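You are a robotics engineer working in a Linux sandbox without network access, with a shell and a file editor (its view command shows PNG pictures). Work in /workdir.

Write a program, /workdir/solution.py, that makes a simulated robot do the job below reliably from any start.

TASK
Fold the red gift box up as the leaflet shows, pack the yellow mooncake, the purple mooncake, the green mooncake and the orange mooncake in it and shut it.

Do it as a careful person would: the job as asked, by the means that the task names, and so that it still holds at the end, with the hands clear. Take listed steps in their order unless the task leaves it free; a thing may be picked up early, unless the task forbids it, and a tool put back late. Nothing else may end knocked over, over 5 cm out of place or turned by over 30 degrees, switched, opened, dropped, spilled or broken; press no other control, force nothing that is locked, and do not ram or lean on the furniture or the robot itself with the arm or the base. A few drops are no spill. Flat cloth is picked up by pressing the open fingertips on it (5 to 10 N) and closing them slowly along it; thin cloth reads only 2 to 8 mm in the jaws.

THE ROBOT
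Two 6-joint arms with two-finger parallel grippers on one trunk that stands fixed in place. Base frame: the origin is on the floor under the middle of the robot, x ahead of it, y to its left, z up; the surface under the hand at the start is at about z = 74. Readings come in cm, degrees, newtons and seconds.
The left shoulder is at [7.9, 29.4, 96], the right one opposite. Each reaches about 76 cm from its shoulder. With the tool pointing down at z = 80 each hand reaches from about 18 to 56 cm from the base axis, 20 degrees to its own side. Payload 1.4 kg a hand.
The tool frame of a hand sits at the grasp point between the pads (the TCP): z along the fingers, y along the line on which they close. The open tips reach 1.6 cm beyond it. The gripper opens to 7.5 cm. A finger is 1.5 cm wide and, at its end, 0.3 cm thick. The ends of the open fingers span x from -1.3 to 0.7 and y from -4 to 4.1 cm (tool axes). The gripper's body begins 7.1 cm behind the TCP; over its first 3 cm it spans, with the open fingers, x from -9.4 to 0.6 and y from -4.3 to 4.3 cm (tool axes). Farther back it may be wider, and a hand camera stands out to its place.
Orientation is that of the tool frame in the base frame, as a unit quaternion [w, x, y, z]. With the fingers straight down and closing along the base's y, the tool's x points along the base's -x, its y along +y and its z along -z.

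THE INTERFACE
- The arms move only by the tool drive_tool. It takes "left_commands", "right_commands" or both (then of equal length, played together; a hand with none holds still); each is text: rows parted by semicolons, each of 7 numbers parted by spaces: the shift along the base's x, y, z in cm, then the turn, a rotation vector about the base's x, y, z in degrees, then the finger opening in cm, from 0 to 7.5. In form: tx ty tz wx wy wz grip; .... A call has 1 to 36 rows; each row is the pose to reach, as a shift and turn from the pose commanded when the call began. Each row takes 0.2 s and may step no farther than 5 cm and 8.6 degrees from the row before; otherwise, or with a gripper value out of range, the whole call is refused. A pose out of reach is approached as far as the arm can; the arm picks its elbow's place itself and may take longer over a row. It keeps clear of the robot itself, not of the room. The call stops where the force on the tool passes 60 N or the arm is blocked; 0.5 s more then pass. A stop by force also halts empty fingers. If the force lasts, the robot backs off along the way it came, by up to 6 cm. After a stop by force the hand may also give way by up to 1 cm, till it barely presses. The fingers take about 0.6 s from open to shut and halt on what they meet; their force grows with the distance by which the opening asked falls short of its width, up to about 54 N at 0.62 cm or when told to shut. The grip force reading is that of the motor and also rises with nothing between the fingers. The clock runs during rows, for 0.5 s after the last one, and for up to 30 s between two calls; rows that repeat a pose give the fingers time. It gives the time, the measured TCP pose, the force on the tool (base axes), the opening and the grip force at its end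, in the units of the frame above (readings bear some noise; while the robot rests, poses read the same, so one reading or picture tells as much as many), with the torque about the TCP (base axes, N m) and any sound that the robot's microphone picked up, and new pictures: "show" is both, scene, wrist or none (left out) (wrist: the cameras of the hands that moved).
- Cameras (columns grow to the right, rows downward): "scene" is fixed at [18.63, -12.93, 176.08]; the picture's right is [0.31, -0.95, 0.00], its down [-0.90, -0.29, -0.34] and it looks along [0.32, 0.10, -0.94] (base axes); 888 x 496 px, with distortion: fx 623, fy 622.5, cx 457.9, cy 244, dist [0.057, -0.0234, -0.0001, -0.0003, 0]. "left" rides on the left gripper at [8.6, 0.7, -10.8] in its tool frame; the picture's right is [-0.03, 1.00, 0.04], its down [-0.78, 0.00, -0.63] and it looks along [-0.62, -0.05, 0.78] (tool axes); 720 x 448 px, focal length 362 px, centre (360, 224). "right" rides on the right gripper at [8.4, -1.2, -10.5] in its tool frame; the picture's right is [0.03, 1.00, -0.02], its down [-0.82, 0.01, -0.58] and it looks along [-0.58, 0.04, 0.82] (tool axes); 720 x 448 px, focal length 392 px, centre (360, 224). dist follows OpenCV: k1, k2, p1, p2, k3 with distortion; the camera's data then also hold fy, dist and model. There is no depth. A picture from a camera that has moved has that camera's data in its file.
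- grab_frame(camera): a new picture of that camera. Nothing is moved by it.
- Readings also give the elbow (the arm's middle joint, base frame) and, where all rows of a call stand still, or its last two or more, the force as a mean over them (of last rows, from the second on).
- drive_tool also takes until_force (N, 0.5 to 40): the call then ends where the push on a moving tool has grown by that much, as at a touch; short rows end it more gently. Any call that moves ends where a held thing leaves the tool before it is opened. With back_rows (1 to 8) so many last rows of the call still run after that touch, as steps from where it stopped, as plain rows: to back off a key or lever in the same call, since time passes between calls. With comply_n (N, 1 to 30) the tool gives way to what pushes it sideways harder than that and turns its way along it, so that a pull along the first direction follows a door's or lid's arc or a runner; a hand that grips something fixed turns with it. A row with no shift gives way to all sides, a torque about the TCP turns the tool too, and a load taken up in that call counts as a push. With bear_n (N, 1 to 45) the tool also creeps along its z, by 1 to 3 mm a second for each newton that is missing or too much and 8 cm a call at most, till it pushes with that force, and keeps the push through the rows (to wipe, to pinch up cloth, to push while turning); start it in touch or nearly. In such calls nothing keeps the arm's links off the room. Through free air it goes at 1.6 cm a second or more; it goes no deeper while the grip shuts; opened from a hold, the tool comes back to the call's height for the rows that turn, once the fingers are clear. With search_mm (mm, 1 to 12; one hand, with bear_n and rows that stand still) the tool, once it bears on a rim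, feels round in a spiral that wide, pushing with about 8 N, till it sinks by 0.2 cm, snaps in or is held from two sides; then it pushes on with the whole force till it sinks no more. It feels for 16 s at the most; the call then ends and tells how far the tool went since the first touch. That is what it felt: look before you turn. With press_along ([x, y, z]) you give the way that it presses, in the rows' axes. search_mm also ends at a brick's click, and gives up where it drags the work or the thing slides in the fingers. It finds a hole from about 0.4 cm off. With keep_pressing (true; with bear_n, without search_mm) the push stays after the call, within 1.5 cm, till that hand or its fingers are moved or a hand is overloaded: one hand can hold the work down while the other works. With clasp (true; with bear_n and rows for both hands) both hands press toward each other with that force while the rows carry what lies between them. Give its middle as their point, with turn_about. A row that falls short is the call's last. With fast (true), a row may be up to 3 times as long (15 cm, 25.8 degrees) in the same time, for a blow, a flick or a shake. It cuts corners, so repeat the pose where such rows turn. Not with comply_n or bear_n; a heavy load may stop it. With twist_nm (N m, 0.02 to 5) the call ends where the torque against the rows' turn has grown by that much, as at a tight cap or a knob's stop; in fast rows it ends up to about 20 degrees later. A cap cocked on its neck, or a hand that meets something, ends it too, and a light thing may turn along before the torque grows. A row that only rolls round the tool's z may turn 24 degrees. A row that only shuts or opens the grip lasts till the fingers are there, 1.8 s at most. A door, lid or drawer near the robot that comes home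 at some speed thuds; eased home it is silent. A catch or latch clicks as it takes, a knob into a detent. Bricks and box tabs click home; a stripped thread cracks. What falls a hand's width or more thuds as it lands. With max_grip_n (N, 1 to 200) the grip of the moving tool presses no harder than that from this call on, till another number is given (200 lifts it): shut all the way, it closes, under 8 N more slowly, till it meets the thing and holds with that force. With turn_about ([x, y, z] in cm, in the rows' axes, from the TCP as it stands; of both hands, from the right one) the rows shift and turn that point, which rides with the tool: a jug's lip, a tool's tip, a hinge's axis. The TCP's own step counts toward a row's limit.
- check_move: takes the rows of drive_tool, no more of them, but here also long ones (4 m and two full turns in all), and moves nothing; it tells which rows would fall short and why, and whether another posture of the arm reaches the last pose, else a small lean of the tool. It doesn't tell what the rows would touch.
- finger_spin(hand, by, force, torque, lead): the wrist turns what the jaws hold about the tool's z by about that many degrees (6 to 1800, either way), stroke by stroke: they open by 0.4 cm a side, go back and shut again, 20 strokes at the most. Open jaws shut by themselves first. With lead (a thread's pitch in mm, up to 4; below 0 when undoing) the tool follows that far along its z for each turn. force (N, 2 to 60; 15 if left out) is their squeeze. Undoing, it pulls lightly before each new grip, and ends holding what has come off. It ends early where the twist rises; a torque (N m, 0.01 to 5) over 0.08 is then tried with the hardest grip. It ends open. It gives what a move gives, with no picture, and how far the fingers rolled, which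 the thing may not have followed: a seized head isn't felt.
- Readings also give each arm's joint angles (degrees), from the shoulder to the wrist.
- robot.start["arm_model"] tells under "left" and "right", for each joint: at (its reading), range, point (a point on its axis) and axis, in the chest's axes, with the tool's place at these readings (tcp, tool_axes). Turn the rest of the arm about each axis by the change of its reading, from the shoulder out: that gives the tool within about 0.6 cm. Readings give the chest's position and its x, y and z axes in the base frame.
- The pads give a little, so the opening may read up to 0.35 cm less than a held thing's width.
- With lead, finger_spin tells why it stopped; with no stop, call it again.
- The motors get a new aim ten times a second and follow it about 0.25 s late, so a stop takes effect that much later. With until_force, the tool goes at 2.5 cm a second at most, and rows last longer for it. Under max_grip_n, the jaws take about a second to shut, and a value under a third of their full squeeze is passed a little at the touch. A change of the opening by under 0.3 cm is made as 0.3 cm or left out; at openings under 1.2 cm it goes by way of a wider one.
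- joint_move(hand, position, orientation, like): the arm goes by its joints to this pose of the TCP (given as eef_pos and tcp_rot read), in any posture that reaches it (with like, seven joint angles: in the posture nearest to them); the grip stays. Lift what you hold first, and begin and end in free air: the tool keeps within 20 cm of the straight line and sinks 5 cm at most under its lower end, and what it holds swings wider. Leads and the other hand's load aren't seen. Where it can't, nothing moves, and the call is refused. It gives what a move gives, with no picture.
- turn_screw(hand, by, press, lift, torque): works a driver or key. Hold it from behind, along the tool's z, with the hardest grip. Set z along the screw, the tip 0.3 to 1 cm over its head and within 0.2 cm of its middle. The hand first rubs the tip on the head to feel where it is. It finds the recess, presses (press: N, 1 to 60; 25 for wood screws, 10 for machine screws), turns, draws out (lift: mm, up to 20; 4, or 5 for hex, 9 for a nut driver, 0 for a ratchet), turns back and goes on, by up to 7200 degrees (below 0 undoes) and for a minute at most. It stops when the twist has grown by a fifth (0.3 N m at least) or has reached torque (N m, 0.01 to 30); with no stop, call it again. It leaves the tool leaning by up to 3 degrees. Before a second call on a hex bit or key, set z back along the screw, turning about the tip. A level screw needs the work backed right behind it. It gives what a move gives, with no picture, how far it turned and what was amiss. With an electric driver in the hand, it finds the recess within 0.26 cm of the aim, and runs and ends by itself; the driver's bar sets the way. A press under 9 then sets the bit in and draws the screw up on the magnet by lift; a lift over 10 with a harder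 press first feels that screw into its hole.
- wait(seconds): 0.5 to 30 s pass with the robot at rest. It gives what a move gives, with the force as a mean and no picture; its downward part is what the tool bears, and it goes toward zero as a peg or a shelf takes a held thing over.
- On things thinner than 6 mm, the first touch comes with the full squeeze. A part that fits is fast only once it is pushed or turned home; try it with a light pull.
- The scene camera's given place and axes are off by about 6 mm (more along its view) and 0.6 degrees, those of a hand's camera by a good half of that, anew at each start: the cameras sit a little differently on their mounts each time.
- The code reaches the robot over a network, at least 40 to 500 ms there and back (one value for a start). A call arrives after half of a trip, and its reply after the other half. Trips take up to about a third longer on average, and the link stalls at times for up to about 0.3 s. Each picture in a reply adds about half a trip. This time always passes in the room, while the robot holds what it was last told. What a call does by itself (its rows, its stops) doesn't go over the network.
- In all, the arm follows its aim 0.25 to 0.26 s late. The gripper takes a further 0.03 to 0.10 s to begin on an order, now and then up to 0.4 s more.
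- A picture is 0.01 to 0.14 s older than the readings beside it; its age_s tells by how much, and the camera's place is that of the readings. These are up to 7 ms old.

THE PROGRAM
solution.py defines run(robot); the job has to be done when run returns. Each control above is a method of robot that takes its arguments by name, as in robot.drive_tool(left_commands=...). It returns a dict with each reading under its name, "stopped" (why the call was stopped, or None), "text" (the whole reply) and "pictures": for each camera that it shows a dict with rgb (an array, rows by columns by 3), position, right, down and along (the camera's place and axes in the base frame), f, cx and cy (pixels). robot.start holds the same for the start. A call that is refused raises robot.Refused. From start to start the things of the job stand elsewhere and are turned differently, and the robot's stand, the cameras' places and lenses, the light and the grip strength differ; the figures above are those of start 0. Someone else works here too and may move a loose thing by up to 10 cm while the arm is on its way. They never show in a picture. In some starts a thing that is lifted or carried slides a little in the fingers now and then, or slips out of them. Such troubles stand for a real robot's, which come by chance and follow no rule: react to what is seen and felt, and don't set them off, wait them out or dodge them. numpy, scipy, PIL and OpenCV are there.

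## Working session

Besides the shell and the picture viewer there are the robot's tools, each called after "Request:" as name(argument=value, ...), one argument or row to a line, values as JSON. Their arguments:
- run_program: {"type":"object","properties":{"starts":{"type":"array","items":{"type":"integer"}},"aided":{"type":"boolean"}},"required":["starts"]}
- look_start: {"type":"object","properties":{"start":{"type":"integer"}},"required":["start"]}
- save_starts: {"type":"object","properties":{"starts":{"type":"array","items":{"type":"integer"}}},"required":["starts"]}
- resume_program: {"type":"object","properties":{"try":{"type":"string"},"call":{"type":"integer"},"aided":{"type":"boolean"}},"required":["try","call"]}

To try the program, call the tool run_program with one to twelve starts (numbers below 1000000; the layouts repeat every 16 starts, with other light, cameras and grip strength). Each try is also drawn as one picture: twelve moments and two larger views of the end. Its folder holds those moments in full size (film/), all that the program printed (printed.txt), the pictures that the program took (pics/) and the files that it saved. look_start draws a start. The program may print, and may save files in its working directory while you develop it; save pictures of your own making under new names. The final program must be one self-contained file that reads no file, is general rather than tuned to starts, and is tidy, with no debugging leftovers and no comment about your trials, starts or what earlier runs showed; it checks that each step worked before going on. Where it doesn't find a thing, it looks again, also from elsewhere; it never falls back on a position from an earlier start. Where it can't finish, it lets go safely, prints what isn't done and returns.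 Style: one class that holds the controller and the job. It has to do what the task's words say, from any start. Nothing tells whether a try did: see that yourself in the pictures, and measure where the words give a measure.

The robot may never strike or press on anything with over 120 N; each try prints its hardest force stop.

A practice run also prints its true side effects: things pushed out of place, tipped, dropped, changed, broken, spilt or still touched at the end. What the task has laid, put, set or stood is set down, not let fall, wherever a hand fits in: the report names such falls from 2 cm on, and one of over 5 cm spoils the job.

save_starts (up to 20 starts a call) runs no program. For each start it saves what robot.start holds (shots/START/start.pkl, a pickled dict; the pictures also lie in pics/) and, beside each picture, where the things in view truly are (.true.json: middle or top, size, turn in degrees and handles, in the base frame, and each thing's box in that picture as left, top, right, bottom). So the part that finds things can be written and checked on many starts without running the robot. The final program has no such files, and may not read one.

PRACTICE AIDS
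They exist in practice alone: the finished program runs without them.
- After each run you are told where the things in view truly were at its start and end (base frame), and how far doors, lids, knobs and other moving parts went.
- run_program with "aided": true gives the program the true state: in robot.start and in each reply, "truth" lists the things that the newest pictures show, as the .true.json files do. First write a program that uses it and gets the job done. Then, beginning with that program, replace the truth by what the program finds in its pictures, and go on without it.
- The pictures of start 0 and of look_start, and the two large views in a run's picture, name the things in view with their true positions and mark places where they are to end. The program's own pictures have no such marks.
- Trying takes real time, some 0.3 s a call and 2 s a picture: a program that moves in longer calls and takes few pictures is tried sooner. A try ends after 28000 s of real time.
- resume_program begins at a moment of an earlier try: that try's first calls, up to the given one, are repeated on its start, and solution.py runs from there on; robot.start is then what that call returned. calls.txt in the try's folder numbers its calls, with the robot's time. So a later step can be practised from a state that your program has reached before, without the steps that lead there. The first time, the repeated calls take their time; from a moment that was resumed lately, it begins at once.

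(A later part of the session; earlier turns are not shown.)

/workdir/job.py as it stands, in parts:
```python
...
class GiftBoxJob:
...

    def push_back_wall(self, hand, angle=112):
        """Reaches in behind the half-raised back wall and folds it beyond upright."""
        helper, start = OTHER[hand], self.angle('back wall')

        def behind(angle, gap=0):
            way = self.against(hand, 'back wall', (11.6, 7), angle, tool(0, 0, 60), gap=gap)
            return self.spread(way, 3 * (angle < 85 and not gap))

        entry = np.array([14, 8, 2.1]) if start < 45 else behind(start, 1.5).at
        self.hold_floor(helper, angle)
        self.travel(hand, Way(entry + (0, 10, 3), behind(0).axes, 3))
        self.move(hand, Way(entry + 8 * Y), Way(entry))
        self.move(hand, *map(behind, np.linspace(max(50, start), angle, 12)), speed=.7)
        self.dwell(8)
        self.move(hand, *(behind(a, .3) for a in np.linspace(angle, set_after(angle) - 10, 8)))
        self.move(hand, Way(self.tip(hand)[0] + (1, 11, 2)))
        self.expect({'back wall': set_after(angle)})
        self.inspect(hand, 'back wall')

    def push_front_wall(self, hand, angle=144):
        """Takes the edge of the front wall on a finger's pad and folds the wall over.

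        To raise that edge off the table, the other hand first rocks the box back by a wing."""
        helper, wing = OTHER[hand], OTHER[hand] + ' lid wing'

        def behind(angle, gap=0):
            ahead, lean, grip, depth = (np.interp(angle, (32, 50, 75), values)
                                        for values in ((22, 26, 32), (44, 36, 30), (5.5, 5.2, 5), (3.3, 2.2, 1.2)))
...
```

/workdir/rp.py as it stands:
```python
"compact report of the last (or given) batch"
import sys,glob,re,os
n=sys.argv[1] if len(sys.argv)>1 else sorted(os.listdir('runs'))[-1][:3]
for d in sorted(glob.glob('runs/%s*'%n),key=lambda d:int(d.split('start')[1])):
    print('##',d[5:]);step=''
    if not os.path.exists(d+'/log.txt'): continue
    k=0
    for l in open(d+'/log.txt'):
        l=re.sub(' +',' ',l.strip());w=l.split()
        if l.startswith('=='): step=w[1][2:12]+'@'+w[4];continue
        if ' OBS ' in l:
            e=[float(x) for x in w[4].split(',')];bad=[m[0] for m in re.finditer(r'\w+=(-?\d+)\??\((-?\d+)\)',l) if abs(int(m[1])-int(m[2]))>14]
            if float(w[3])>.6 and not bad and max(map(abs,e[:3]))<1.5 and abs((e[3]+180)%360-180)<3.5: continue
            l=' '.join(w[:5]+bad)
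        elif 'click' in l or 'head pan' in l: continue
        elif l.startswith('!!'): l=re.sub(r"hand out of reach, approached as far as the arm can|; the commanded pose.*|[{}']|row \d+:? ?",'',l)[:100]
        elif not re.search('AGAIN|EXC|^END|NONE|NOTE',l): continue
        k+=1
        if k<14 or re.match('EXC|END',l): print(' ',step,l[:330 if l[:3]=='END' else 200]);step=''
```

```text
truly, at the start (base frame, cm): red gift box middle [45.2, 13.5, 73.2], turned -53.0 degrees; yellow mooncake middle [69.6, -20.7, 74.2], turned 40.0 degrees; red gift box inside top [45.5, 13.8, 73.4], turned -53.0 degrees; purple mooncake middle [53.0, 47.0, 74.2], turned -135.0 degrees; green mooncake middle [58.6, -10.8, 74.2], turned 88.0 degrees; orange mooncake middle [39.5, 40.7, 74.2], turned -163.0 degrees; red gift box left inner wall middle [33.1, 29.3, 73.2], turned to 0.0 degrees (shut 90.0, open 0.0); red gift box left wall top middle [35.2, 26.6, 73.2], turned to 0.0 degrees (shut 90.0, open 0.0); red gift box left back ear middle [45.2, 29.1, 73.2], turned to 0.0 degrees (shut 90.0, open 0.0); red gift box left outer wall middle [37.3, 23.9, 73.2], turned to 0.0 degrees (shut 90.0, open 0.0); red gift box left lid wing middle [53.6, 33.9, 73.2], turned to 0.0 degrees (shut 90.0, open 0.0)
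truly, at the end (base frame, cm): red gift box middle [50.5, 3.5, 73.2], turned -78.0 degrees; yellow mooncake middle [52.6, -33.1, 74.2], turned -6.0 degrees; red gift box inside top [50.9, 3.5, 73.4], turned -78.0 degrees; purple mooncake middle [41.4, 52.4, 74.2], turned -148.0 degrees; green mooncake middle [64.3, -30.4, 74.2], turned 89.0 degrees; orange mooncake middle [32.4, 62.3, 74.2], turned -129.0 degrees; red gift box left outer wall middle [47.8, 16.2, 73.2], turned to 0.3 degrees (shut 90.0, open 0.0); red gift box back wall middle [58.9, 5.2, 75.5], turned to 46.3 degrees (shut 90.0, open 0.0); red gift box left back ear middle [56.2, 17.3, 75.5], turned to 1.3 degrees (shut 90.0, open 0.0); red gift box front wall middle [41.8, 1.7, 75.2], turned to 39.1 degrees (shut 90.0, open 0.0); red gift box left front ear middle [39.4, 13.8, 75.1], turned to 0.0 degrees (shut 90.0, open 0.0); red gift box left wall top middle [47.1, 19.6, 73.3], turned to -0.0 degrees (shut 90.0, open 0.0); red gift box left lid wing middle [62.5, 17.0, 83.1], turned to 26.0 degrees (shut 90.0, open 0.0); red gift box lid middle [65.3, 6.5, 82.3], turned to -0.5 degrees (shut 90.0, open 0.0); red gift box left inner wall middle [46.5, 23.0, 73.3], turned to -0.0 degrees (shut 90.0, open 0.0); red gift box right front ear middle [44.4, -10.4, 75.2], turned to 0.7 degrees (shut 90.0, open 0.0)
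truly, parts that move: red gift box left inner wall turns from 90 (shut) to 0 (open) degrees: 0 at the start, 0 to 0 on the way, -0 at the end; red gift box left wall top turns from 90 (shut) to 0 (open) degrees: 0 at the start, 0 to 0 on the way, -0 at the end; red gift box left back ear turns from 90 (shut) to 0 (open) degrees: 0 at the start, 0 to 1.4 on the way, 1.3 at the end; red gift box left outer wall turns from 90 (shut) to 0 (open) degrees: 0 at the start, 0 to 1.4 on the way, 0.3 at the end; red gift box left lid wing turns from 90 (shut) to 0 (open) degrees: 0 at the start, 0 to 51 on the way, 26 at the end; red gift box right front ear turns from 90 (shut) to 0 (open) degrees: -0 at the start, -0 to 0.8 on the way, 0.7 at the end; red gift box left front ear turns from 90 (shut) to 0 (open) degrees: -0 at the start, -0 to -0 on the way, 0 at the end; red gift box back wall turns from 90 (shut) to 0 (open) degrees: -0 at the start, -0 to 115 on the way, 46.3 at the end

start 55: the program ran to its end; ended at 1463 s after 875 calls; force stops 0; side effects: none; picture: runs/132_start55/film.png
truly, at the start (base frame, cm): red gift box middle [41.7, 15.5, 75.0], turned -70.0 degrees; yellow mooncake middle [61.6, 51.1, 76.0], turned 44.0 degrees; red gift box inside top [42.0, 15.7, 75.2], turned -70.0 degrees; purple mooncake middle [50.2, -21.0, 76.0], turned -5.0 degrees; green mooncake middle [70.4, 4.7, 76.0], turned -14.0 degrees; orange mooncake middle [49.6, 43.8, 76.0], turned 20.0 degrees; red gift box left inner wall middle [34.7, 34.2, 75.0], turned to 0.0 degrees (shut 90.0, open 0.0); red gift box left wall top middle [35.9, 31.0, 75.0], turned to 0.0 degrees (shut 90.0, open 0.0); red gift box left front ear middle [28.5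, 23.8, 75.0], turned to -0.0 degrees (shut 90.0, open 0.0); red gift box left outer wall middle [37.1, 27.7, 75.0], turned to 0.0 degrees (shut 90.0, open 0.0); red gift box left back ear middle [46.2, 30.4, 75.0], turned to 0.0 degrees (shut 90.0, open 0.0); red gift box right front ear middle [37.1, 0.7, 75.0], turned to -0.0 degrees (shut 90.0, open 0.0)
truly, at the end (base frame, cm): red gift box middle [43.6, 0.3, 75.0], turned -90.0 degrees; orange mooncake middle [41.1, 4.3, 76.3], turned 0.0 degrees; red gift box right wall top middle [43.5, -9.2, 81.3], turned to 93.8 degrees (shut 90.0, open 0.0); red gift box left wall top middle [43.7, 9.9, 81.3], turned to 87.4 degrees (shut 90.0, open 0.0); red gift box right lid wing middle [43.4, -8.1, 80.0], turned to 96.5 degrees (shut 90.0, open 0.0); red gift box right outer wall middle [43.5, -9.5, 78.2], turned to 89.6 degrees (shut 90.0, open 0.0); red gift box left lid wing middle [43.5, 8.8, 80.0], turned to 96.0 degrees (shut 90.0, open 0.0); red gift box left outer wall middle [43.7, 10.2, 78.2], turned to 89.6 degrees (shut 90.0, open 0.0); red gift box right inner wall middle [43.5, -8.8, 78.2], turned to 85.6 degrees (shut 90.0, open 0.0); red gift box left inner wall middle [43.7, 9.5, 78.2], turned to 91.9 degrees (shut 90.0, open 0.0); red gift box tuck flap middle [37.6, 0.4, 80.4], turned to 95.5 degrees (shut 90.0, open 0.0); red gift box lid middle [43.9, 0.3, 82.2], turned to 82.3 degrees (shut 90.0, open 0.0); red gift box front wall middle [37.2, 0.4, 78.1], turned to 89.5 degrees (shut 90.0, open 0.0); red gift box back wall middle [50.0, 0.3, 78.2], turned to 89.0 degrees (shut 90.0, open 0.0)
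truly, parts that move: red gift box left inner wall turns from 90 (shut) to 0 (open) degrees: 0 at the start, 0 to 134.4 on the way, 91.9 at the end; red gift box left wall top turns from 90 (shut) to 0 (open) degrees: 0 at the start, 0 to 92.1 on the way, 87.4 at the end; red gift box left front ear turns from 90 (shut) to 0 (open) degrees: -0 at the start, -12.9 to 148.7 on the way, 89.6 at the end; red gift box left outer wall turns from 90 (shut) to 0 (open) degrees: 0 at the start, -0.2 to 91.3 on the way, 89.6 at the end; red gift box left back ear turns from 90 (shut) to 0 (open) degrees: 0 at the start, 0 to 148.1 on the way, 89.6 at the end; red gift box right front ear turns from 90 (shut) to 0 (open) degrees: -0 at the start, -0.6 to 149.8 on the way, 89.6 at the end; red gift box right inner wall turns from 90 (shut) to 0 (open) degrees: 0 at the start, 0 to 136.9 on the way, 85.6 at the end; red gift box right wall top turns from 90 (shut) to 0 (open) degrees: 0 at the start, -0.3 to 95 on the way, 93.8 at the end

start 57: the program ran to its end; ended at 1376 s after 806 calls; force stops 0; side effects: none; picture: runs/132_start57/film.png
truly, at the start (base frame, cm): red gift box middle [34.4, 10.7, 73.5], turned -80.0 degrees; yellow mooncake middle [30.8, 46.2, 74.5], turned -71.0 degrees; red gift box inside top [34.8, 10.7, 73.6], turned -80.0 degrees; purple mooncake middle [57.3, -25.2, 74.5], turned -88.0 degrees; green mooncake middle [23.1, 39.9, 74.5], turned 102.0 degrees; orange mooncake middle [49.3, -12.5, 74.5], turned -6.0 degrees; red gift box left wall top middle [31.4, 26.9, 73.5], turned to 0.0 degrees (shut 90.0, open 0.0); red gift box left inner wall middle [30.8, 30.3, 73.5], turned to 0.0 degrees (shut 90.0,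 open 0.0); red gift box left outer wall middle [32.0, 23.5, 73.5], turned to 0.0 degrees (shut 90.0, open 0.0); red gift box left back ear middle [41.4, 24.5, 73.5], turned to 0.0 degrees (shut 90.0, open 0.0); red gift box left front ear middle [22.9, 21.1, 73.5], turned to -0.0 degrees (shut 90.0, open 0.0); red gift box left lid wing middle [51.2, 25.0, 73.5], turned to 0.0 degrees (shut 90.0, open 0.0); red gift box back wall middle [43.8, 12.4, 73.5], turned to -0.0 degrees (shut 90.0, open 0.0); red gift box front wall middle [25.0, 8.9, 73.5], turned to 0.0 degrees (shut 90.0, open 0.0); red gift box lid middle [53.0, 14.1, 73.5], turned to -0.0 degrees (shut 90.0, open 0.0); red gift box right outer wall middle [36.7, -2.1, 73.5], turned to 0.0 degrees (shut 90.0, open 0.0)
truly, at the end (base frame, cm): red gift box middle [44.7, -0.2, 73.5], turned -77.0 degrees; red gift box left wall top middle [42.5, 9.0, 79.8], turned to 90.9 degrees (shut 90.0, open 0.0); red gift box right wall top middle [46.9, -9.5, 79.7], turned to 93.7 degrees (shut 90.0, open 0.0); red gift box left outer wall middle [42.4, 9.4, 76.6], turned to 89.6 degrees (shut 90.0, open 0.0); red gift box left inner wall middle [42.6, 8.7, 76.6], turned to 88.4 degrees (shut 90.0, open 0.0); red gift box left lid wing middle [42.8, 7.9, 77.2], turned to 97.2 degrees (shut 90.0, open 0.0); red gift box right outer wall middle [46.9, -9.8, 76.6], turned to 89.6 degrees (shut 90.0, open 0.0); red gift box right inner wall middle [46.8, -9.1, 76.6], turned to 85.7 degrees (shut 90.0, open 0.0); red gift box right lid wing middle [46.6, -8.5, 77.2], turned to 95.9 degrees (shut 90.0, open 0.0); red gift box front wall middle [38.4, -1.7, 76.6], turned to 89.3 degrees (shut 90.0, open 0.0); red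 gift box tuck flap middle [38.7, -1.6, 76.5], turned to 88.5 degrees (shut 90.0, open 0.0); red gift box lid middle [44.7, -0.2, 79.5], turned to 91.1 degrees (shut 90.0, open 0.0); red gift box back wall middle [50.9, 1.2, 76.6], turned to 91.0 degrees (shut 90.0, open 0.0)
truly, parts that move: red gift box left wall top turns from 90 (shut) to 0 (open) degrees: 0 at the start, 0 to 94.6 on the way, 90.9 at the end; red gift box left inner wall turns from 90 (shut) to 0 (open) degrees: 0 at the start, 0 to 138.2 on the way, 88.4 at the end; red gift box left outer wall turns from 90 (shut) to 0 (open) degrees: 0 at the start, -0.1 to 90.5 on the way, 89.6 at the end; red gift box left back ear turns from 90 (shut) to 0 (open) degrees: 0 at the start, 0 to 148.6 on the way, 89.6 at the end; red gift box left front ear turns from 90 (shut) to 0 (open) degrees: -0 at the start, -18.5 to 145.7 on the way, 89.6 at the end; red gift box left lid wing turns from 90 (shut) to 0 (open) degrees: 0 at the start, -0.1 to 163.3 on the way, 97.2 at the end; red gift box back wall turns from 90 (shut) to 0 (open) degrees: -0 at the start, -0 to 113.7 on the way, 91 at the end; red gift box front wall turns from 90 (shut) to 0 (open) degrees: 0 at the start, 0 to 143 on the way, 89.3 at the end
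```

```bash
cd /workdir && python3 rp.py 132 2>&1 | cut -c1-260 | head -70; cat lg.sh
```

```text
## 132_start32
  clear_hand@807 END 811 t1419 box(44.7 1.7 74.2 0 t0) yel[-1.8 3.5 1.3] pur[-1.7 -3.5 1.3] gre[3.5 3.7 1.3] ora[3.6 -3.4 1.3] low=90 lwt=90 lfe=90 liw=89 lbe=90 fw=90 rfe=90 bw=91 llw=99 row=90 riw=86 lid=91 rwt=94 rbe=90 rlw=97 tf=88
## 132_start34
  make_room(@24 38 MEAS yel d23.3 NONE
   40 MEAS yel d23.3 NONE
   45 MEAS gre d6.6 NONE
   47 MEAS gre d6.6 NONE
  fold_end_w@141 !! left : (the arm would meet the other arm; short by 0.5 cm and 2.0 degrees)
   !! left : (the arm would meet the other arm; short by 1.0 cm and 5.0 degrees)
   !! left : (the arm would meet the other arm; short by 0.8 cm and 5.0 degrees)
   !! left : (the arm would meet the other arm; short by 0.9 cm and 5.0 degrees)
   NOTE 251 the left hand was stopped: row 1 (row 1: the arm would meet the other arm; short by 0.9 cm
   !! left : (the arm would meet the other arm; short by 0.4 cm and 2.0 degrees)
   !! left : (the arm would meet the other arm; short by 0.3 cm and 2.0 degrees)
   !! left : (the arm would meet the other arm; short by 0.4 cm and 2.0 degrees)
   !! left : (the arm would meet the other arm; short by 2.7 cm and 2.0 degrees)
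  clear_hand@1204 END 1208 t2341 box(43.5 -4.8 75.1 10 t0) yel[3.4 -3.4 1.3] pur[-2.4 3.8 1.3] gre[-2.4 -3.5 1.3] ora[3.4 3.5 1.3] rfe=90 row=90 fw=89 rwt=94 riw=86 lwt=90 low=90 liw=89 rbe=90 lbe=90 lfe=90 bw=91 llw=97 lid=92 rlw=98 tf=88
## 132_start36
  fold_side_@430 479 OBS rs 0.83 0.5,0.6,0.0,-0.2 llw=31?(1)
  pack_cakes@541 549 MEAS yel d0.9 NONE
  fold_lid_f@688 744 OBS ls 0.90 0.2,0.1,0.0,0.9 llw=115?(99)
   748 OBS rs 0.86 0.1,0.2,0.0,-0.0 llw=115?(99)
  close_box(@785 !! stopped: stopped in (left hand): the held thing left the tool
  clear_hand@850 END 855 t1407 box(45.8 -0.7 73.3 -7 t0) yel[3.6 3.5 1.3] pur[-1.7 -3.4 1.3] gre[3.5 -3.2 1.3] ora[-1.7 3.5 1.3] rfe=90 row=90 rwt=94 riw=86 lfe=90 low=90 fw=89 lwt=87 liw=93 rbe=90 lbe=90 bw=91 llw=98 lid=91 rlw=98 tf=88
## 132_start37
  fold_end_w@102 !! left : (joint 4 at its end (1 is at the shoulder); short by 1.4 cm and 4.0 degrees)
  fold_ears(@216 -- fold the left inner wall 237 AGAIN1
   -- fold the left inner wall 262 AGAIN2
  clear_hand@861 END 865 t1401 box(43.4 -1.1 75.0 -5 t0) yel[-2.6 3.9 1.3] pur[-2.6 -3.7 1.3] gre[3.2 -3.4 1.3] ora[3.3 3.7 1.3] lfe=90 rwt=91 rbe=90 riw=88 row=90 fw=89 low=90 lwt=88 liw=92 rlw=98 lbe=90 bw=91 rfe=90 llw=98 lid=92 tf=88
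## 132_start42
  make_room(@24 33 MEAS gre d8.8 NONE
   35 MEAS gre d8.8 NONE
   40 MEAS gre d8.6 NONE
   42 MEAS gre d8.6 NONE
   46 MEAS gre d27.1 NONE
   48 MEAS gre d27.1 NONE
   51 MEAS ora d22.7 NONE
   53 MEAS ora d22.7 NONE
   55 MEAS ora d23.6 NONE
   57 MEAS ora d23.6 NONE
   61 MEAS ora d25.0 NONE
   63 MEAS ora d25.0 NONE
  fold_side_@458 !! stopped: stopped in (left hand): the held thing left the tool
  clear_hand@880 END 885 t1473 box(46.0 -0.8 74.6 -2 t0) yel[-1.6 -3.4 1.3] pur[3.6 -2.8 1.3] gre[-1.6 3.2 1.3] ora[3.6 3.5 1.3] fw=89 rfe=90 lwt=83 liw=96 low=90 row=90 lfe=90 rwt=94 lbe=90 riw=86 bw=91 llw=97 lid=91 rbe=90 rlw=97 tf=88
## 132_start43
  make_room(@24 41 MEAS ora d5.5 NONE
   43 MEAS ora d5.5 NONE
   48 MEAS gre d8.5 NONE
   50 MEAS gre d8.5 NONE
   59 MEAS gre d17.5 NONE
   61 MEAS gre d17.5 NONE
  pack_cakes@542 584 MEAS ora d6.8 NONE
   586 MEAS ora d6.8 NONE
   588 MEAS ora d6.8 NONE
  fold_lid_f@685 739 OBS ls 0.77 0.4,-0.2,-0.0,-0.5 llw=116?(97)
  clear_hand@842 END 846 t1601 box(44.9 -1.0 74.9 2 t0) yel[-1.9 3.4 1.3] pur[-1.8 -3.8 1.3] gre[3.4 3.3 1.3] ora[3.5 -3.0 1.3] liw=89 lwt=90 lfe=90 low=90 lbe=90 rfe=90 riw=86 rwt=94 row=90 fw=90 bw=91 llw=97 lid=91 rbe=90 rlw=99 tf=88
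## 132_start44
  make_room(@24 44 MEAS gre d8.0 NONE
   46 MEAS gre d8.0 NONE
  fold_end_w@165 !! stopped: stopped in (right hand): the held thing left the tool
  pack_cakes@560 603 MEAS yel d6.0 NONE
   605 MEAS yel d6.0 NONE
   607 MEAS yel d6.0 NONE
  fold_lid_f@718 815 OBS rs 0.85 -0.5,0.1,0.1,0.8 rlw=126?(99)
  clear_hand@882 END 886 t1554 box(46.2 -0.6 73.5 -2 t0) yel[3.4 -3.2 1.4] pur[-1.9 -3.6 1.4] gre[-1.8 3.2 1.4] ora[3.5 3.4 1.4] lfe=90 liw=88 lwt=91 low=90 fw=89 rfe=90 lbe=90 row=90 rwt=94 riw=86 rbe=90 bw=91 llw=97 rlw=99 lid=91 tf=88
## 132_start45
  make_room(@24 46 MEAS ora d6.7 NONE
   48 MEAS ora d6.7 NONE
  fold_end_w@144 -- fold the front wall 270 AGAIN1
  fold_side_@468 !! stopped: stopped in (right hand): the held thing left the tool
# usage: lg.sh run from to
awk -v a=$2 -v b=$3 '{l=$0;sub(/^\./,"",l);split(l,w," ");if(w[1]~/^[0-9]+$/)n=w[1]+0;if(n>=a&&n<=b&&($0!~/^\./||ENVIRON["ALL"]))print}' runs/$1/log.txt | grep -v "head pan" | sed "s/  */ /g" | cut -c1-${W:-150}
```

```bash
cd /workdir && python3 rp.py 132 2>&1 | grep -v "MEAS.*NONE" | sed -n '/start45/,$p' | cut -c1-260 | head -50
```

```text
## 132_start45
  fold_end_w@144 -- fold the front wall 270 AGAIN1
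  fold_side_@468 !! stopped: stopped in (right hand): the held thing left the tool
   !! stopped: stopped in (right hand): the held thing left the tool
  fold_lid_f@729 825 OBS rs 0.87 0.7,0.1,-0.2,0.7 rlw=126?(99)
   831 OBS rs 0.75 0.6,-0.1,-0.2,0.3 rlw=128?(99)
  clear_hand@895 END 899 t1654 box(45.0 0.7 75.1 6 t0) yel[-2.0 -3.3 1.4] pur[3.4 3.1 1.4] gre[3.5 -3.4 1.4] ora[-1.9 3.4 1.4] rfe=90 row=90 rwt=94 lwt=91 low=90 fw=89 liw=88 riw=86 lbe=90 lfe=90 bw=91 llw=99 lid=92 tf=88 rbe=90 rlw=99
## 132_start49
  survey()@0 7 OBS l 0.60 -0.1,-0.2,0.2,-0.2
  fold_end_w@90 !! stopped: stopped in (left hand): the held thing left the tool
   !! right : (the arm would meet the other arm; short by 1.2 cm and 6.0 degrees)
   !! right : (the arm would meet the other arm; short by 1.6 cm and 7.0 degrees)
   !! right : (the arm would meet the other arm; short by 1.8 cm and 6.0 degrees)
   !! right : (the arm would meet the other arm; short by 1.7 cm and 6.0 degrees)
   NOTE 273 the right hand was stopped: row 1 (row 1: the arm would meet the other arm; short by 1.7 c
   NOTE refind 280
   285 OBS lrs 0.13 -5.7,6.4,0.1,-52.5 fw=80?(0)
   -- fold the front wall 288 AGAIN1
   -- fold the front wall 327 AGAIN2
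   EXC Unfinished('I could not fold the front wall') [('fold_end_walls', 1898), ('bend', 1848), ('until', 92), ('until', 1829)]
   END 362 t672 box(52.3 4.1 73.3 3 t0) yel(48.1 -42.2 74.3 -24 t0) pur(44.5 44.8 74.3 21 t0) gre(40.3 -53.5 74.3 -34 t0) ora(59.5 36.4 74.3 -41 t0) liw=27 bw=54 llw=14
## 132_start54
  fold_end_w@182 !! stopped: stopped in (left hand): the held thing left the tool
   -- fold the front wall 298 AGAIN1
   -- fold the front wall 336 AGAIN2
   EXC Unfinished('I could not fold the front wall') [('fold_end_walls', 1898), ('bend', 1848), ('until', 92), ('until', 1829)]
   END 376 t646 box(50.5 3.5 73.2 12 t0) yel(52.6 -33.1 74.2 -6 t0) pur(41.4 52.4 74.2 -148 t0) gre(64.3 -30.4 74.2 89 t0) ora(32.4 62.3 74.2 -129 t0) llw=26 bw=46 fw=39
## 132_start55
  fold_lid_f@706 754 OBS ls 0.80 0.4,-0.4,-0.3,0.2 llw=115?(96)
   760 OBS ls 0.76 0.3,-0.4,-0.2,0.1 llw=115?(96)
  clear_hand@871 END 875 t1462 box(43.6 0.3 75.0 0 t0) yel[-3.2 -3.9 1.3] pur[3.3 -3.5 1.3] gre[3.3 3.8 1.3] ora[-2.5 4.0 1.3] liw=92 lwt=87 lfe=90 low=90 lbe=90 rfe=90 riw=86 rwt=94 fw=90 bw=89 llw=96 lid=82 row=90 rbe=90 rlw=96 tf=96
## 132_start57
  fold_side_@393 441 OBS rs 0.83 0.5,0.3,-0.2,-0.0 llw=27?(1)
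  fold_lid_f@641 728 OBS rs 0.81 0.5,0.1,-0.1,0.4 rlw=121?(96)
   734 OBS rs 0.84 0.3,0.1,-0.1,0.4 rlw=125(96)
  close_box(@735 738 OBS ls 0.75 0.3,0.0,-0.1,0.7 rlw=124?(96)
  clear_hand@802 END 806 t1375 box(44.7 -0.2 73.5 13 t0) yel[-2.1 3.5 1.3] pur[-2.1 -3.3 1.3] gre[3.5 3.4 1.3] ora[3.4 -3.9 1.3] lwt=91 liw=88 low=90 lbe=90 lfe=90 llw=97 bw=91 fw=89 lid=91 row=90 riw=86 rfe=90 rwt=94 rbe=90 rlw=96 tf=88
```

```bash
cd /workdir && cat t47.out | sed 's/ | /|/g;s/push_back_wall/pbw/g;s/push_front_wall/pfw/g' | cut -c1-330 | head -48
```

```text
(36, -14, -30) EXC sh_front_wall('right') EXC s.fold_ears() EXC s.fold_side_walls() EXC s.fold_lid_flaps() EXC s.close_box() pbw:l deg28|pbw:r leaf-4.8|inspect:r leaf-1.3|pfw:l cmd-1.1|clear_hands:l deg31
(36, -14, -20) EXC sh_front_wall('right') EXC s.fold_ears() EXC s.fold_side_walls() EXC s.fold_lid_flaps() EXC s.close_box() pbw:l deg8|pbw:r leaf-9.1|inspect:r leaf-5.1|pfw:l trunk-1.4|pfw:l cmd-0.4|clear_hands:l deg23
(36, -14, -10) EXC ush_front_wall('left') EXC sh_front_wall('right') EXC s.fold_ears() EXC s.fold_side_walls() EXC s.fold_lid_flaps() EXC s.close_box() release:r cmd-0.9|park:r cmd-1.2|pbw:r leaf-12.5|inspect:r leaf-8.4|clear_hands:l deg15
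(36, -14, 0) EXC ush_front_wall('left') EXC sh_front_wall('right') EXC s.fold_ears() EXC s.fold_side_walls() EXC s.fold_lid_flaps() EXC s.close_box() pbw:r leaf-13.2|inspect:r leaf-10.0|take_flap:r leaf-1.4|clear_hands:l deg8|park:l deg52
(36, -9, -30) EXC sh_front_wall('right') EXC s.fold_ears() EXC s.fold_side_walls() EXC s.fold_lid_flaps() EXC s.close_box() pbw:l deg27|park:r cmd-1.3|pbw:r leaf-1.2|pfw:l cmd-1.8|park:r deg36|clear_hands:l deg21
(36, -9, -20) EXC sh_front_wall('right') EXC s.fold_ears() EXC s.fold_side_walls() EXC s.fold_lid_flaps() EXC s.close_box() pbw:l leaf-0.9|inspect:l leaf-0.1|park:r cmd-0.2|pbw:r leaf-5.7|inspect:r leaf-1.9|pfw:l trunk-1.4|pfw:l cmd-0.9|park:r deg28
(36, -9, -10) EXC ush_front_wall('left') EXC sh_front_wall('right') EXC s.fold_ears() EXC s.fold_side_walls() EXC s.fold_lid_flaps() EXC s.close_box() pbw:l leaf-3.0|inspect:l leaf-2.2|release:r cmd-0.7|park:r cmd-1.3|pbw:r leaf-9.2|inspect:r leaf-5.2|clear_hands:l deg19
(36, -9, 0) EXC ush_front_wall('left') EXC sh_front_wall('right') EXC s.fold_ears() EXC s.fold_side_walls() EXC s.fold_lid_flaps() EXC s.close_box() pbw:l leaf-2.9|inspect:l leaf-1.0|pbw:r leaf-11.5|inspect:r leaf-7.8|clear_hands:l deg11
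(36, -4, -30) EXC sh_front_wall('right') EXC s.fold_ears() EXC s.fold_side_walls() EXC s.fold_lid_flaps() EXC s.close_box() pbw:l leaf-3.0|pbw:l deg27|inspect:l leaf-0.8|park:r cmd-1.2|pfw:l cmd-2.1|take_flap:l leaf-1.6|clear_hands:l deg38
(36, -4, -20) EXC sh_front_wall('right') EXC s.fold_ears() EXC s.fold_side_walls() EXC s.fold_lid_flaps() EXC s.close_box() pbw:l leaf-5.2|pbw:l deg9|inspect:l leaf-2.7|park:r cmd-0.2|pbw:r leaf-1.8|pfw:l trunk-1.4|pfw:l cmd-1.2|take_flap:l leaf-1.1|park:r deg32
(36, -4, -10) EXC ush_front_wall('left') EXC sh_front_wall('right') EXC s.fold_ears() EXC s.fold_side_walls() EXC s.fold_lid_flaps() EXC s.close_box() pbw:l leaf-7.3|inspect:l leaf-4.4|release:r cmd-0.4|park:r cmd-0.5|pbw:r leaf-5.6|inspect:r leaf-1.7|clear_hands:l deg22
(36, -4, 0) EXC ush_front_wall('left') EXC sh_front_wall('right') EXC s.fold_ears() EXC s.fold_side_walls() EXC s.fold_lid_flaps() EXC s.close_box() pbw:l leaf-7.5|inspect:l leaf-4.0|pbw:r leaf-8.3|inspect:r leaf-4.3|clear_hands:l deg13
(36, 1, -30) EXC sh_front_wall('right') EXC s.fold_ears() EXC s.fold_side_walls() EXC s.fold_lid_flaps() EXC s.close_box() pbw:l leaf-7.0|pbw:l deg27|inspect:l leaf-4.8|park:r cmd-1.2|pfw:l cmd-2.2|pfw:r cmd-0.1|take_flap:l leaf-5.7|pinch:l leaf-0.3|park:r deg42|clear_hands:l leaf-3.1|park:l leaf-2.4
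(36, 1, -20) EXC sh_front_wall('right') EXC s.fold_ears() EXC s.fold_side_walls() EXC s.fold_lid_flaps() EXC s.close_box() pbw:l leaf-9.4|pbw:l deg10|inspect:l leaf-7.0|park:r cmd-0.2|pfw:l trunk-1.4|pfw:l cmd-1.3|take_flap:l leaf-5.9|pinch:l leaf-0.4|clear_hands:l leaf-3.2|clear_hands:l deg41|park:l leaf-2.5
(36, 1, -10) EXC ush_front_wall('left') EXC sh_front_wall('right') EXC s.fold_ears() EXC s.fold_side_walls() EXC s.fold_lid_flaps() EXC s.close_box() pbw:l leaf-11.4|inspect:l leaf-8.7|release:r cmd-0.2|park:r cmd-0.2|pbw:r leaf-1.6|take_flap:l leaf-4.3|clear_hands:l leaf-1.8|clear_hands:l deg25|park:l leaf-1.0
(36, 1, 0) EXC ush_front_wall('left') EXC sh_front_wall('right') EXC s.fold_ears() EXC s.fold_side_walls() EXC s.fold_lid_flaps() EXC s.close_box() pbw:l leaf-12.0|inspect:l leaf-8.5|pbw:r leaf-4.7|inspect:r leaf-0.6|take_flap:l leaf-1.2
(39, -14, -30) EXC sh_front_wall('right') EXC s.fold_ears() EXC s.fold_side_walls() EXC s.fold_lid_flaps() EXC s.close_box() pbw:l deg35|pbw:r leaf-6.7|inspect:r leaf-2.9|pfw:l cmd-0.9|clear_hands:l deg30|park:r deg30
(39, -14, -20) EXC s.fold_ears() EXC s.fold_side_walls() EXC s.fold_lid_flaps() EXC s.close_box() pbw:l deg13|release:r cmd-0.4|pbw:r leaf-11.1|inspect:r leaf-7.0|pfw:l cmd-0.3|pfw:r trunk-0.7|inspect:r cmd-0.5|hold_front:r cmd-0.2
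(39, -14, -10) EXC s.fold_lid_flaps() EXC s.close_box() pbw:r leaf-14.5|inspect:r leaf-10.4|pfw:r leaf-3.5|leave_flap:r leaf-1.7|pfw:r trunk-0.4|fold_ear:r trunk-0.4|fold_ear:r leaf-11.4|hold_front:r cmd-1.5
(39, -14, 0) pbw:l leaf-0.2|pbw:r leaf-13.6|inspect:r leaf-11.1|take_flap:r leaf-3.3|pinch:r leaf-0.5|pfw:r leaf-6.6|pfw:l trunk-0.2|leave_flap:r leaf-5.8|pfw:l cmd-0.5|fold_ear:r leaf-13.5|hold_front:r cmd-2.8|fold_side:l cmd-0.2|raise_side:r leaf-3.2|twist:l cmd-0.1|fold_wing:r leaf-2.9|fold_wing:r deg13
(39, -9, -30) EXC sh_front_wall('right') EXC s.fold_ears() EXC s.fold_side_walls() EXC s.fold_lid_flaps() EXC s.close_box() pbw:l deg33|pbw:l leaf-0.1|pbw:r leaf-2.9|pfw:l cmd-1.4|clear_hands:l deg35|park:r deg35
(39, -9, -20) EXC s.fold_side_walls() EXC s.fold_lid_flaps() EXC s.close_box() pbw:l leaf-2.3|pbw:l deg11|release:r cmd-0.3|park:r cmd-0.9|pbw:r leaf-7.6|inspect:r leaf-3.7|pfw:l cmd-0.9|pfw:r trunk-0.7|pfw:r cmd-0.2|fold_ear:r trunk-1.2|fold_ear:r deg14|fold_ear:r leaf-4.2|fold_ear:l leaf-0.7|fold_ear:l deg11|raise_side:l leaf-
(39, -9, -10) EXC s.fold_lid_flaps() EXC s.close_box() pbw:l leaf-4.2|inspect:l leaf-1.3|pbw:r leaf-11.2|inspect:r leaf-7.1|pfw:r trunk-0.5|fold_ear:r trunk-0.3|fold_ear:r leaf-8.1|fold_ear:l leaf-2.2|hold_front:r cmd-1.0
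(39, -9, 0) pbw:l leaf-4.8|inspect:l leaf-1.2|pbw:r leaf-11.9|inspect:r leaf-9.3|pfw:r leaf-2.5|pfw:l trunk-0.2|leave_flap:r leaf-1.9|pfw:l cmd-0.2|pfw:r trunk-0.2|fold_ear:r leaf-11.0|fold_ear:l leaf-1.5|hold_front:r cmd-2.2
(39, -4, -30) EXC sh_front_wall('right') EXC s.fold_ears() EXC s.fold_side_walls() EXC s.fold_lid_flaps() EXC s.close_box() pbw:l leaf-4.3|pbw:l deg32|inspect:l leaf-2.2|pfw:l cmd-1.6|take_flap:l leaf-3.3|clear_hands:l leaf-0.4|clear_hands:l deg34
(39, -4, -20) EXC s.fold_ears() EXC s.fold_side_walls() EXC s.fold_lid_flaps() EXC s.close_box() pbw:l leaf-6.6|pbw:l deg9|inspect:l leaf-4.2|park:r cmd-0.5|pbw:r leaf-3.7|inspect:r leaf-0.9|pfw:l cmd-0.7|take_flap:l leaf-3.1|pfw:r trunk-0.7|leave_flap:l leaf-4.3|pfw:l leaf-1.5|pfw:r cmd-0.8|clear_hands:l deg12|raise_side:l leaf
(39, -4, -10) EXC s.fold_lid_flaps() EXC s.close_box() pbw:l leaf-8.5|inspect:l leaf-5.8|pbw:r leaf-7.6|inspect:r leaf-3.6|take_flap:l leaf-1.0|pfw:l leaf-0.4|pfw:r trunk-0.5|leave_flap:l leaf-3.3|pfw:r cmd-0.1|fold_ear:r leaf-4.5|fold_ear:l leaf-6.7|raise_side:l leaf-2.3|inspect:r cmd-0.6|hold_front:r cmd-0.4
(39, -4, 0) pbw:l leaf-9.4|inspect:l leaf-5.9|pbw:r leaf-10.2|inspect:r leaf-6.4|pfw:l trunk-0.2|pfw:r trunk-0.2|leave_flap:l leaf-0.9|pfw:l leaf-0.2|pfw:l cmd-0.8|fold_ear:r leaf-7.6|fold_ear:l leaf-6.1|hold_front:r cmd-1.6|twist:l deg8
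(39, 1, -30) EXC sh_front_wall('right') EXC s.fold_ears() EXC s.fold_side_walls() EXC s.fold_lid_flaps() EXC s.close_box() pbw:l leaf-8.3|pbw:l deg33|inspect:l leaf-6.3|park:r cmd-0.5|pfw:l cmd-1.8|take_flap:l leaf-7.3|pinch:l leaf-2.2|clear_hands:l leaf-4.5|clear_hands:l deg33|park:l leaf-3.6
(39, 1, -20) EXC s.fold_ears() EXC s.fold_side_walls() EXC s.fold_lid_flaps() EXC s.close_box() pbw:l leaf-10.6|pbw:l deg10|inspect:l leaf-8.4|park:r cmd-0.3|pfw:l cmd-0.9|take_flap:l leaf-7.8|pinch:l leaf-2.4|pfw:r trunk-0.7|pfw:l leaf-6.3|leave_flap:l leaf-8.9|pfw:r cmd-1.1|inspect:r cmd-0.5|raise_side:l leaf-10.1|roll_side:l 
(39, 1, -10) EXC s.fold_lid_flaps() EXC s.close_box() pbw:l leaf-12.6|inspect:l leaf-10.0|pbw:r leaf-3.6|inspect:r leaf-1.2|take_flap:l leaf-6.2|pinch:l leaf-1.1|pfw:l leaf-5.5|pfw:r trunk-0.5|leave_flap:l leaf-8.2|pfw:r cmd-0.3|fold_ear:r leaf-0.6|fold_ear:l leaf-10.8|raise_side:l leaf-7.2
(39, 1, 0) pbw:l leaf-13.8|inspect:l leaf-10.4|pbw:r leaf-6.4|inspect:r leaf-2.7|pfw:l trunk-0.2|take_flap:l leaf-3.7|pfw:l leaf-4.1|pfw:r trunk-0.2|leave_flap:l leaf-6.0|fold_ear:r leaf-4.0|fold_ear:l leaf-10.6|raise_side:l leaf-3.0|hold_front:r cmd-1.1|twist:l deg8|fold_wing:l leaf-4.4
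(42, -14, -30) EXC s.fold_ears() EXC s.fold_side_walls() pbw:l deg41|pbw:r leaf-8.5|inspect:r leaf-4.6|pfw:l cmd-0.7|pfw:l deg17|clear_hands:l deg13|raise_side:l leaf-0.2|take_flap:l deg18|twist:l deg18|fold_wing:l deg16|shut_lid:l deg27
(42, -14, -20) EXC s.fold_side_walls() pbw:l deg27|pbw:r leaf-13.0|inspect:r leaf-8.9|pfw:r leaf-1.0|pfw:l deg10|fold_ear:r leaf-9.5|fold_ear:l deg19|inspect:r cmd-0.1|take_flap:l deg9|twist:l deg9|shut_lid:l deg20
(42, -14, -10) pbw:l leaf-0.8|pbw:l deg8|inspect:l leaf-0.5|pbw:r leaf-14.7|inspect:r leaf-12.3|take_flap:r leaf-0.1|pfw:r leaf-5.3|leave_flap:r leaf-3.4|fold_ear:r leaf-13.3|hold_front:r cmd-1.1|fold_wing:r leaf-2.0|shut_lid:l deg15
(42, -14, 0) pbw:l leaf-2.1|inspect:l leaf-0.7|pbw:r leaf-14.4|pbw:r deg11|inspect:r leaf-12.1|take_flap:r leaf-5.1|pinch:r leaf-2.2|pfw:r leaf-8.5|leave_flap:r leaf-7.7|pfw:l cmd-0.7|fold_ear:r leaf-13.3|hold_front:r cmd-2.4|raise_side:r leaf-5.1|fold_wing:r leaf-4.5|fold_wing:r deg10|shut_lid:l deg10
(42, -9, -30) EXC s.fold_ears() EXC s.fold_side_walls() pbw:l deg39|pbw:l leaf-1.0|inspect:l leaf-0.8|pbw:r leaf-4.7|inspect:r leaf-1.5|pfw:l cmd-1.0|take_flap:l leaf-0.2|pfw:l deg16|pfw:r cmd-0.7|clear_hands:l deg12|raise_side:l leaf-4.8|take_flap:l deg17|twist:l deg17|twist:l cmd-0.1|fold_wing:l deg16|twist:r cmd-0.6|shut_lid:
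(42, -9, -20) EXC s.fold_side_walls() pbw:l leaf-3.5|pbw:l deg26|inspect:l leaf-1.6|pbw:r leaf-9.4|inspect:r leaf-5.5|pfw:l cmd-0.1|take_flap:l leaf-0.1|pfw:l deg8|leave_flap:l leaf-1.4|pfw:l leaf-1.2|pfw:r cmd-0.1|fold_ear:r deg8|fold_ear:r leaf-6.1|fold_ear:l leaf-1.9|fold_ear:l deg17|raise_side:l leaf-2.7|take_flap:l deg8|twi
(42, -9, -10) pbw:l leaf-5.3|inspect:l leaf-3.1|pbw:r leaf-13.2|inspect:r leaf-9.1|pfw:r leaf-0.9|leave_flap:l leaf-0.4|fold_ear:r leaf-10.1|fold_ear:l leaf-3.5|hold_front:r cmd-0.7|shut_lid:l deg10
(42, -9, 0) pbw:l leaf-6.8|inspect:l leaf-3.2|pbw:r leaf-12.6|inspect:r leaf-10.4|take_flap:r leaf-0.8|pfw:r leaf-4.4|leave_flap:r leaf-3.7|pfw:l cmd-0.3|fold_ear:r leaf-12.5|fold_ear:l leaf-3.4|hold_front:r cmd-1.9|raise_side:r leaf-1.6|fold_wing:r leaf-2.9
(42, -4, -30) EXC s.fold_ears() EXC s.fold_side_walls() pbw:l leaf-5.3|pbw:l deg38|inspect:l leaf-4.0|pbw:r leaf-0.6|pfw:l cmd-1.9|take_flap:l leaf-4.6|pfw:l deg14|leave_flap:l leaf-4.0|pfw:l leaf-1.3|pfw:r cmd-1.4|inspect:r cmd-0.5|raise_side:l leaf-9.3|roll_side:l leaf-2.1|take_flap:l deg18|twist:l deg18|fold_wing:l leaf-2.0|f
(42, -4, -20) EXC s.fold_side_walls() pbw:l leaf-7.7|pbw:l deg26|inspect:l leaf-5.6|pbw:r leaf-5.6|inspect:r leaf-1.8|pfw:l cmd-0.3|take_flap:l leaf-5.0|pfw:l leaf-3.0|leave_flap:l leaf-5.9|pfw:r cmd-0.8|fold_ear:r leaf-2.3|fold_ear:l leaf-6.2|fold_ear:l deg17|raise_side:l leaf-7.4|take_flap:l deg9|twist:l deg9|fold_wing:l leaf-
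(42, -4, -10) pbw:l leaf-9.6|inspect:l leaf-7.0|pbw:r leaf-9.5|inspect:r leaf-5.5|take_flap:l leaf-2.9|pfw:l leaf-2.3|leave_flap:l leaf-5.2|pfw:r cmd-0.1|fold_ear:r leaf-6.5|fold_ear:l leaf-7.8|raise_side:l leaf-4.2|inspect:r cmd-0.3|hold_front:r cmd-0.1|fold_wing:l leaf-3.4
(42, -4, 0) pbw:l leaf-11.1|inspect:l leaf-7.8|pbw:r leaf-10.3|inspect:r leaf-7.9|pfw:r leaf-0.2|pfw:l leaf-2.7|leave_flap:l leaf-2.8|fold_ear:r leaf-9.7|fold_ear:l leaf-8.0|hold_front:r cmd-1.5|take_flap:l leaf-0.8|fold_wing:l leaf-1.7
(42, 1, -30) EXC s.fold_ears() EXC s.fold_side_walls() pbw:l leaf-9.3|pbw:l deg38|inspect:l leaf-7.4|park:r cmd-0.5|pfw:l cmd-1.4|take_flap:l leaf-8.6|pinch:l leaf-3.6|pfw:l leaf-5.4|pfw:l deg13|leave_flap:l leaf-8.0|pfw:r cmd-2.0|raise_side:l leaf-13.7|roll_side:l leaf-6.9|hold_front:r cmd-0.6|take_flap:l deg19|twist:l deg53|le
(42, 1, -20) EXC s.fold_side_walls() pbw:l leaf-11.7|pbw:l deg27|inspect:l leaf-9.7|park:r cmd-1.0|pbw:r leaf-1.5|pfw:l cmd-0.8|take_flap:l leaf-9.7|pinch:l leaf-4.3|pfw:l leaf-7.4|pfw:l deg8|leave_flap:l leaf-10.1|pfw:r cmd-1.3|inspect:r cmd-0.4|fold_ear:r trunk-0.1|fold_ear:l leaf-10.3|fold_ear:l deg17|raise_side:l leaf-12.0|r
(42, 1, -10) pbw:l leaf-13.6|pbw:l deg8|inspect:l leaf-11.2|pbw:r leaf-5.6|inspect:r leaf-1.7|take_flap:l leaf-8.0|pinch:l leaf-3.0|pfw:l leaf-7.4|leave_flap:l leaf-10.1|pfw:r cmd-0.6|fold_ear:r leaf-2.7|fold_ear:l leaf-12.0|raise_side:l leaf-9.0|twist:l leaf-0.3|fold_wing:l leaf-7.3
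(42, 1, 0) pbw:l leaf-15.1|inspect:l leaf-12.4|pbw:r leaf-6.3|inspect:r leaf-3.5|take_flap:l leaf-5.6|pinch:l leaf-0.7|pfw:l leaf-6.0|leave_flap:l leaf-7.9|fold_ear:r leaf-5.6|fold_ear:l leaf-12.5|raise_side:l leaf-4.8|hold_front:r cmd-0.8|fold_wing:l leaf-6.3
```

```bash
cd /workdir && grep -n "fold the front wall" runs/132_start54/log.txt runs/132_start49/log.txt runs/132_start45/log.txt runs/132_start34/log.txt | cut -c1-120; sh lg.sh 132_start54 255 336 | grep -v settle | cut -c1-130
```

```text
runs/132_start54/log.txt:243:-- fold the front wall 256 
runs/132_start54/log.txt:284:-- fold the front wall 298 AGAIN1
runs/132_start54/log.txt:321:-- fold the front wall 336 AGAIN2
runs/132_start54/log.txt:360:EXC Unfinished('I could not fold the front wall') [('fold_end_walls', 1898), ('bend', 1848)
runs/132_start49/log.txt:229:-- fold the front wall 235 
runs/132_start49/log.txt:282:-- fold the front wall 288 AGAIN1
runs/132_start49/log.txt:320:-- fold the front wall 327 AGAIN2
runs/132_start49/log.txt:354:EXC Unfinished('I could not fold the front wall') [('fold_end_walls', 1898), ('bend', 1848)
runs/132_start45/log.txt:220:-- fold the front wall 229 
runs/132_start45/log.txt:260:-- fold the front wall 270 AGAIN1
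runs/132_start34/log.txt:205:-- fold the front wall 215 
 256 OBS ls 0.96 0.4,-0.5,-0.2,-0.3 bw=61 llw=27 0.2s
-- fold the front wall 256 
 257 travel l 7.7,16.6,11.2 e -0.4,-0.1,-0.4 w4.0 LIM4 
 258 take_flap l 10.6,11.1,10.5 e 0.2,-0.1,0.3 w4.0 
 263 squeeze l 10.3,11.2,10.1 e -0.1,-0.0,-0.2 w0.2 
 264 let_go r -5.3,4.2,7.0 e 0.5,0.1,0.4 w2.6 
 266 push_fron l 14.1,11.3,8.4 e 0.4,0.0,0.2 w0.2 box(45.1 2.9 74.5 1 t12) bw=54
 267 push_fron r -11.9,4.1,2.2 e -0.2,0.1,-0.3 w5.5 box(44.6 2.9 74.5 1 t11)
 272 push_fron r -7.7,3.9,2.6 e -0.0,-0.1,-0.1 w5.5 
 273 push_fron l 11.6,11.1,9.3 e -0.5,-0.1,-0.1 w0.2 box(43.9 2.7 74.8 1 t13) bw=62
 274 leave_fla l 10.2,16.8,11.2 e -0.2,0.2,-0.4 w3.0 box(44.3 2.6 74.6 2 t12)
 275 travel l 1.6,5.8,3.9 e -0.6,-0.0,-0.4 w7.0 bw=59
 276 hold_down l 1.7,5.5,-0.7 e -0.5,-0.3,-1.0 w7.0 box(45.3 2.1 73.3 1 t1) fw=16
 277 follow r -7.4,4.5,3.2 e 0.1,0.5,-0.4 w5.5 F2.6 fw=29
 278 follow r -7.0,4.4,4.3 e 0.3,0.4,-0.1 w5.5 F2.9 fw=39
 279 follow r -6.6,4.4,4.8 e 0.3,0.4,-0.1 w5.5 F3.2 fw=46
 280 follow r -6.2,4.4,5.4 e 0.4,0.4,-0.1 w5.5 F3.4 fw=52
 281 follow r -5.8,4.4,5.8 e 0.4,0.4,-0.2 w5.5 F3.6 fw=57
 282 follow r -5.6,4.4,5.8 e 0.1,0.4,-0.5 w5.5 F3.6 fw=60
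 283 follow r -5.4,4.5,5.9 e -0.4,0.5,-0.6 w5.5 F3.6 
 284 follow r -4.8,4.6,5.8 e -0.5,0.6,-0.7 w5.5 F4.1 box(45.8 2.2 73.2 2 t0) fw=62
 285 follow r -4.2,4.7,5.6 e -0.6,0.7,-0.9 w5.5 F4.8 box(46.2 2.3 73.2 3 t0)
 286 follow r -3.5,4.7,5.4 e -0.5,0.7,-0.9 w5.5 F5.5 box(46.6 2.3 73.2 4 t0) fw=65
 287 follow r -3.1,4.8,4.9 e -0.8,0.8,-1.2 w5.5 F6.0 
 288 follow r -2.8,5.0,4.3 e -1.0,1.0,-1.6 w5.5 F6.6 box(46.9 2.4 73.2 5 t0) fw=63
 289 follow r -2.5,5.1,3.6 e -1.3,1.1,-1.9 w5.5 F6.6 
 290 follow r -2.3,5.2,2.9 e -1.6,1.2,-2.2 w5.5 F6.0 
 291 follow r -2.0,5.2,2.3 e -1.7,1.2,-2.3 w5.5 F4.7 
 293 push_fron r -6.6,4.1,5.9 e 0.0,0.1,0.1 w4.8 fw=34
 294 push_fron r -7.5,4.1,10.0 e 0.1,0.0,0.1 w5.2 
 297 OBS rs 0.95 0.1,-0.2,-0.3,-0.7 fw=35 bw=57 llw=27 0.8s
 298 let_go l 0.3,6.2,7.2 e 0.4,-0.1,0.2 w7.0 box(46.4 2.5 73.2 4 t0)
-- fold the front wall 298 AGAIN1
 300 take_flap l 11.3,11.2,10.2 e 0.1,-0.1,0.3 w4.0 
 305 squeeze l 11.3,11.2,10.0 e 0.1,-0.0,0.1 w0.2 box(46.4 2.8 73.2 4 t0) bw=55 lid=2
 307 push_fron l 14.7,11.0,8.1 e 0.4,-0.2,0.5 w0.2 box(47.1 2.5 75.0 4 t16) lid=-1
 308 push_fron r -11.8,4.1,2.6 e -0.2,0.1,-0.2 w5.4 box(46.5 2.5 73.9 3 t6) bw=44
 310 push_fron r -7.5,3.8,3.1 e 0.2,-0.2,0.1 w5.4 
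 311 push_fron l 12.9,11.0,9.1 e 0.1,-0.2,0.2 w0.2 box(46.3 2.5 73.7 4 t4) bw=50
 312 leave_fla l 11.4,16.6,11.2 e 0.4,0.0,0.2 w3.0 
 314 hold_down l 1.4,5.9,-0.8 e -0.8,0.1,-1.1 w7.0 box(46.7 2.5 73.2 4 t0) fw=39
 315 follow r -6.8,4.0,4.4 e 0.7,-0.0,0.5 w5.5 F2.7 fw=48
 316 follow r -6.8,3.9,4.8 e 0.5,-0.1,0.3 w5.2 F2.2 fw=52
 317 follow r -6.7,4.0,5.1 e 0.1,-0.0,-0.1 w5.2 F2.2 fw=55
 318 follow r -6.4,4.1,5.5 e 0.0,0.1,-0.2 w5.2 F2.6 fw=58
 319 follow r -6.2,4.2,5.6 e -0.2,0.2,-0.5 w5.2 F3.1 fw=60
 320 follow r -5.9,4.4,5.7 e -0.5,0.4,-0.7 w5.2 F3.4 box(47.0 2.4 73.2 5 t0) fw=63
 321 follow r -5.4,4.5,5.7 e -0.5,0.5,-0.7 w5.2 F4.0 fw=66
 322 follow r -4.7,4.6,5.7 e -0.5,0.6,-0.8 w5.2 F4.6 box(47.7 2.5 73.2 7 t0)
 323 follow r -4.0,4.6,5.6 e -0.5,0.6,-0.8 w5.2 F5.3 box(48.1 2.6 73.2 8 t0) fw=69
 324 follow r -3.4,4.7,5.4 e -0.5,0.7,-0.9 w5.2 F5.8 box(48.6 2.7 73.2 8 t0)
 325 follow r -3.0,4.7,5.1 e -0.7,0.7,-1.1 w5.2 F6.3 
 326 follow r -2.7,4.8,4.4 e -1.0,0.8,-1.4 w5.2 F6.9 box(48.9 2.7 73.2 9 t0)
 327 follow r -2.5,5.0,3.5 e -1.4,1.0,-2.0 w5.2 F7.1 fw=64
 328 follow r -2.4,5.1,2.8 e -1.7,1.1,-2.3 w5.2 F6.5 
 329 follow r -2.2,5.1,2.2 e -2.0,1.1,-2.4 w4.8 F5.1 
 331 push_fron r -6.9,4.1,5.8 e -0.3,0.1,-0.0 w4.8 fw=38
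 332 push_fron r -7.9,4.2,10.0 e -0.0,0.1,0.2 w4.8 
 335 OBS rs 0.92 0.1,-0.2,-0.3,-0.3 fw=39 bw=49 llw=28 0.7s
 336 let_go l 0.7,5.9,7.1 e 0.6,0.0,0.2 w7.0 box(48.5 2.8 73.2 8 t0)
-- fold the front wall 336 AGAIN2
```

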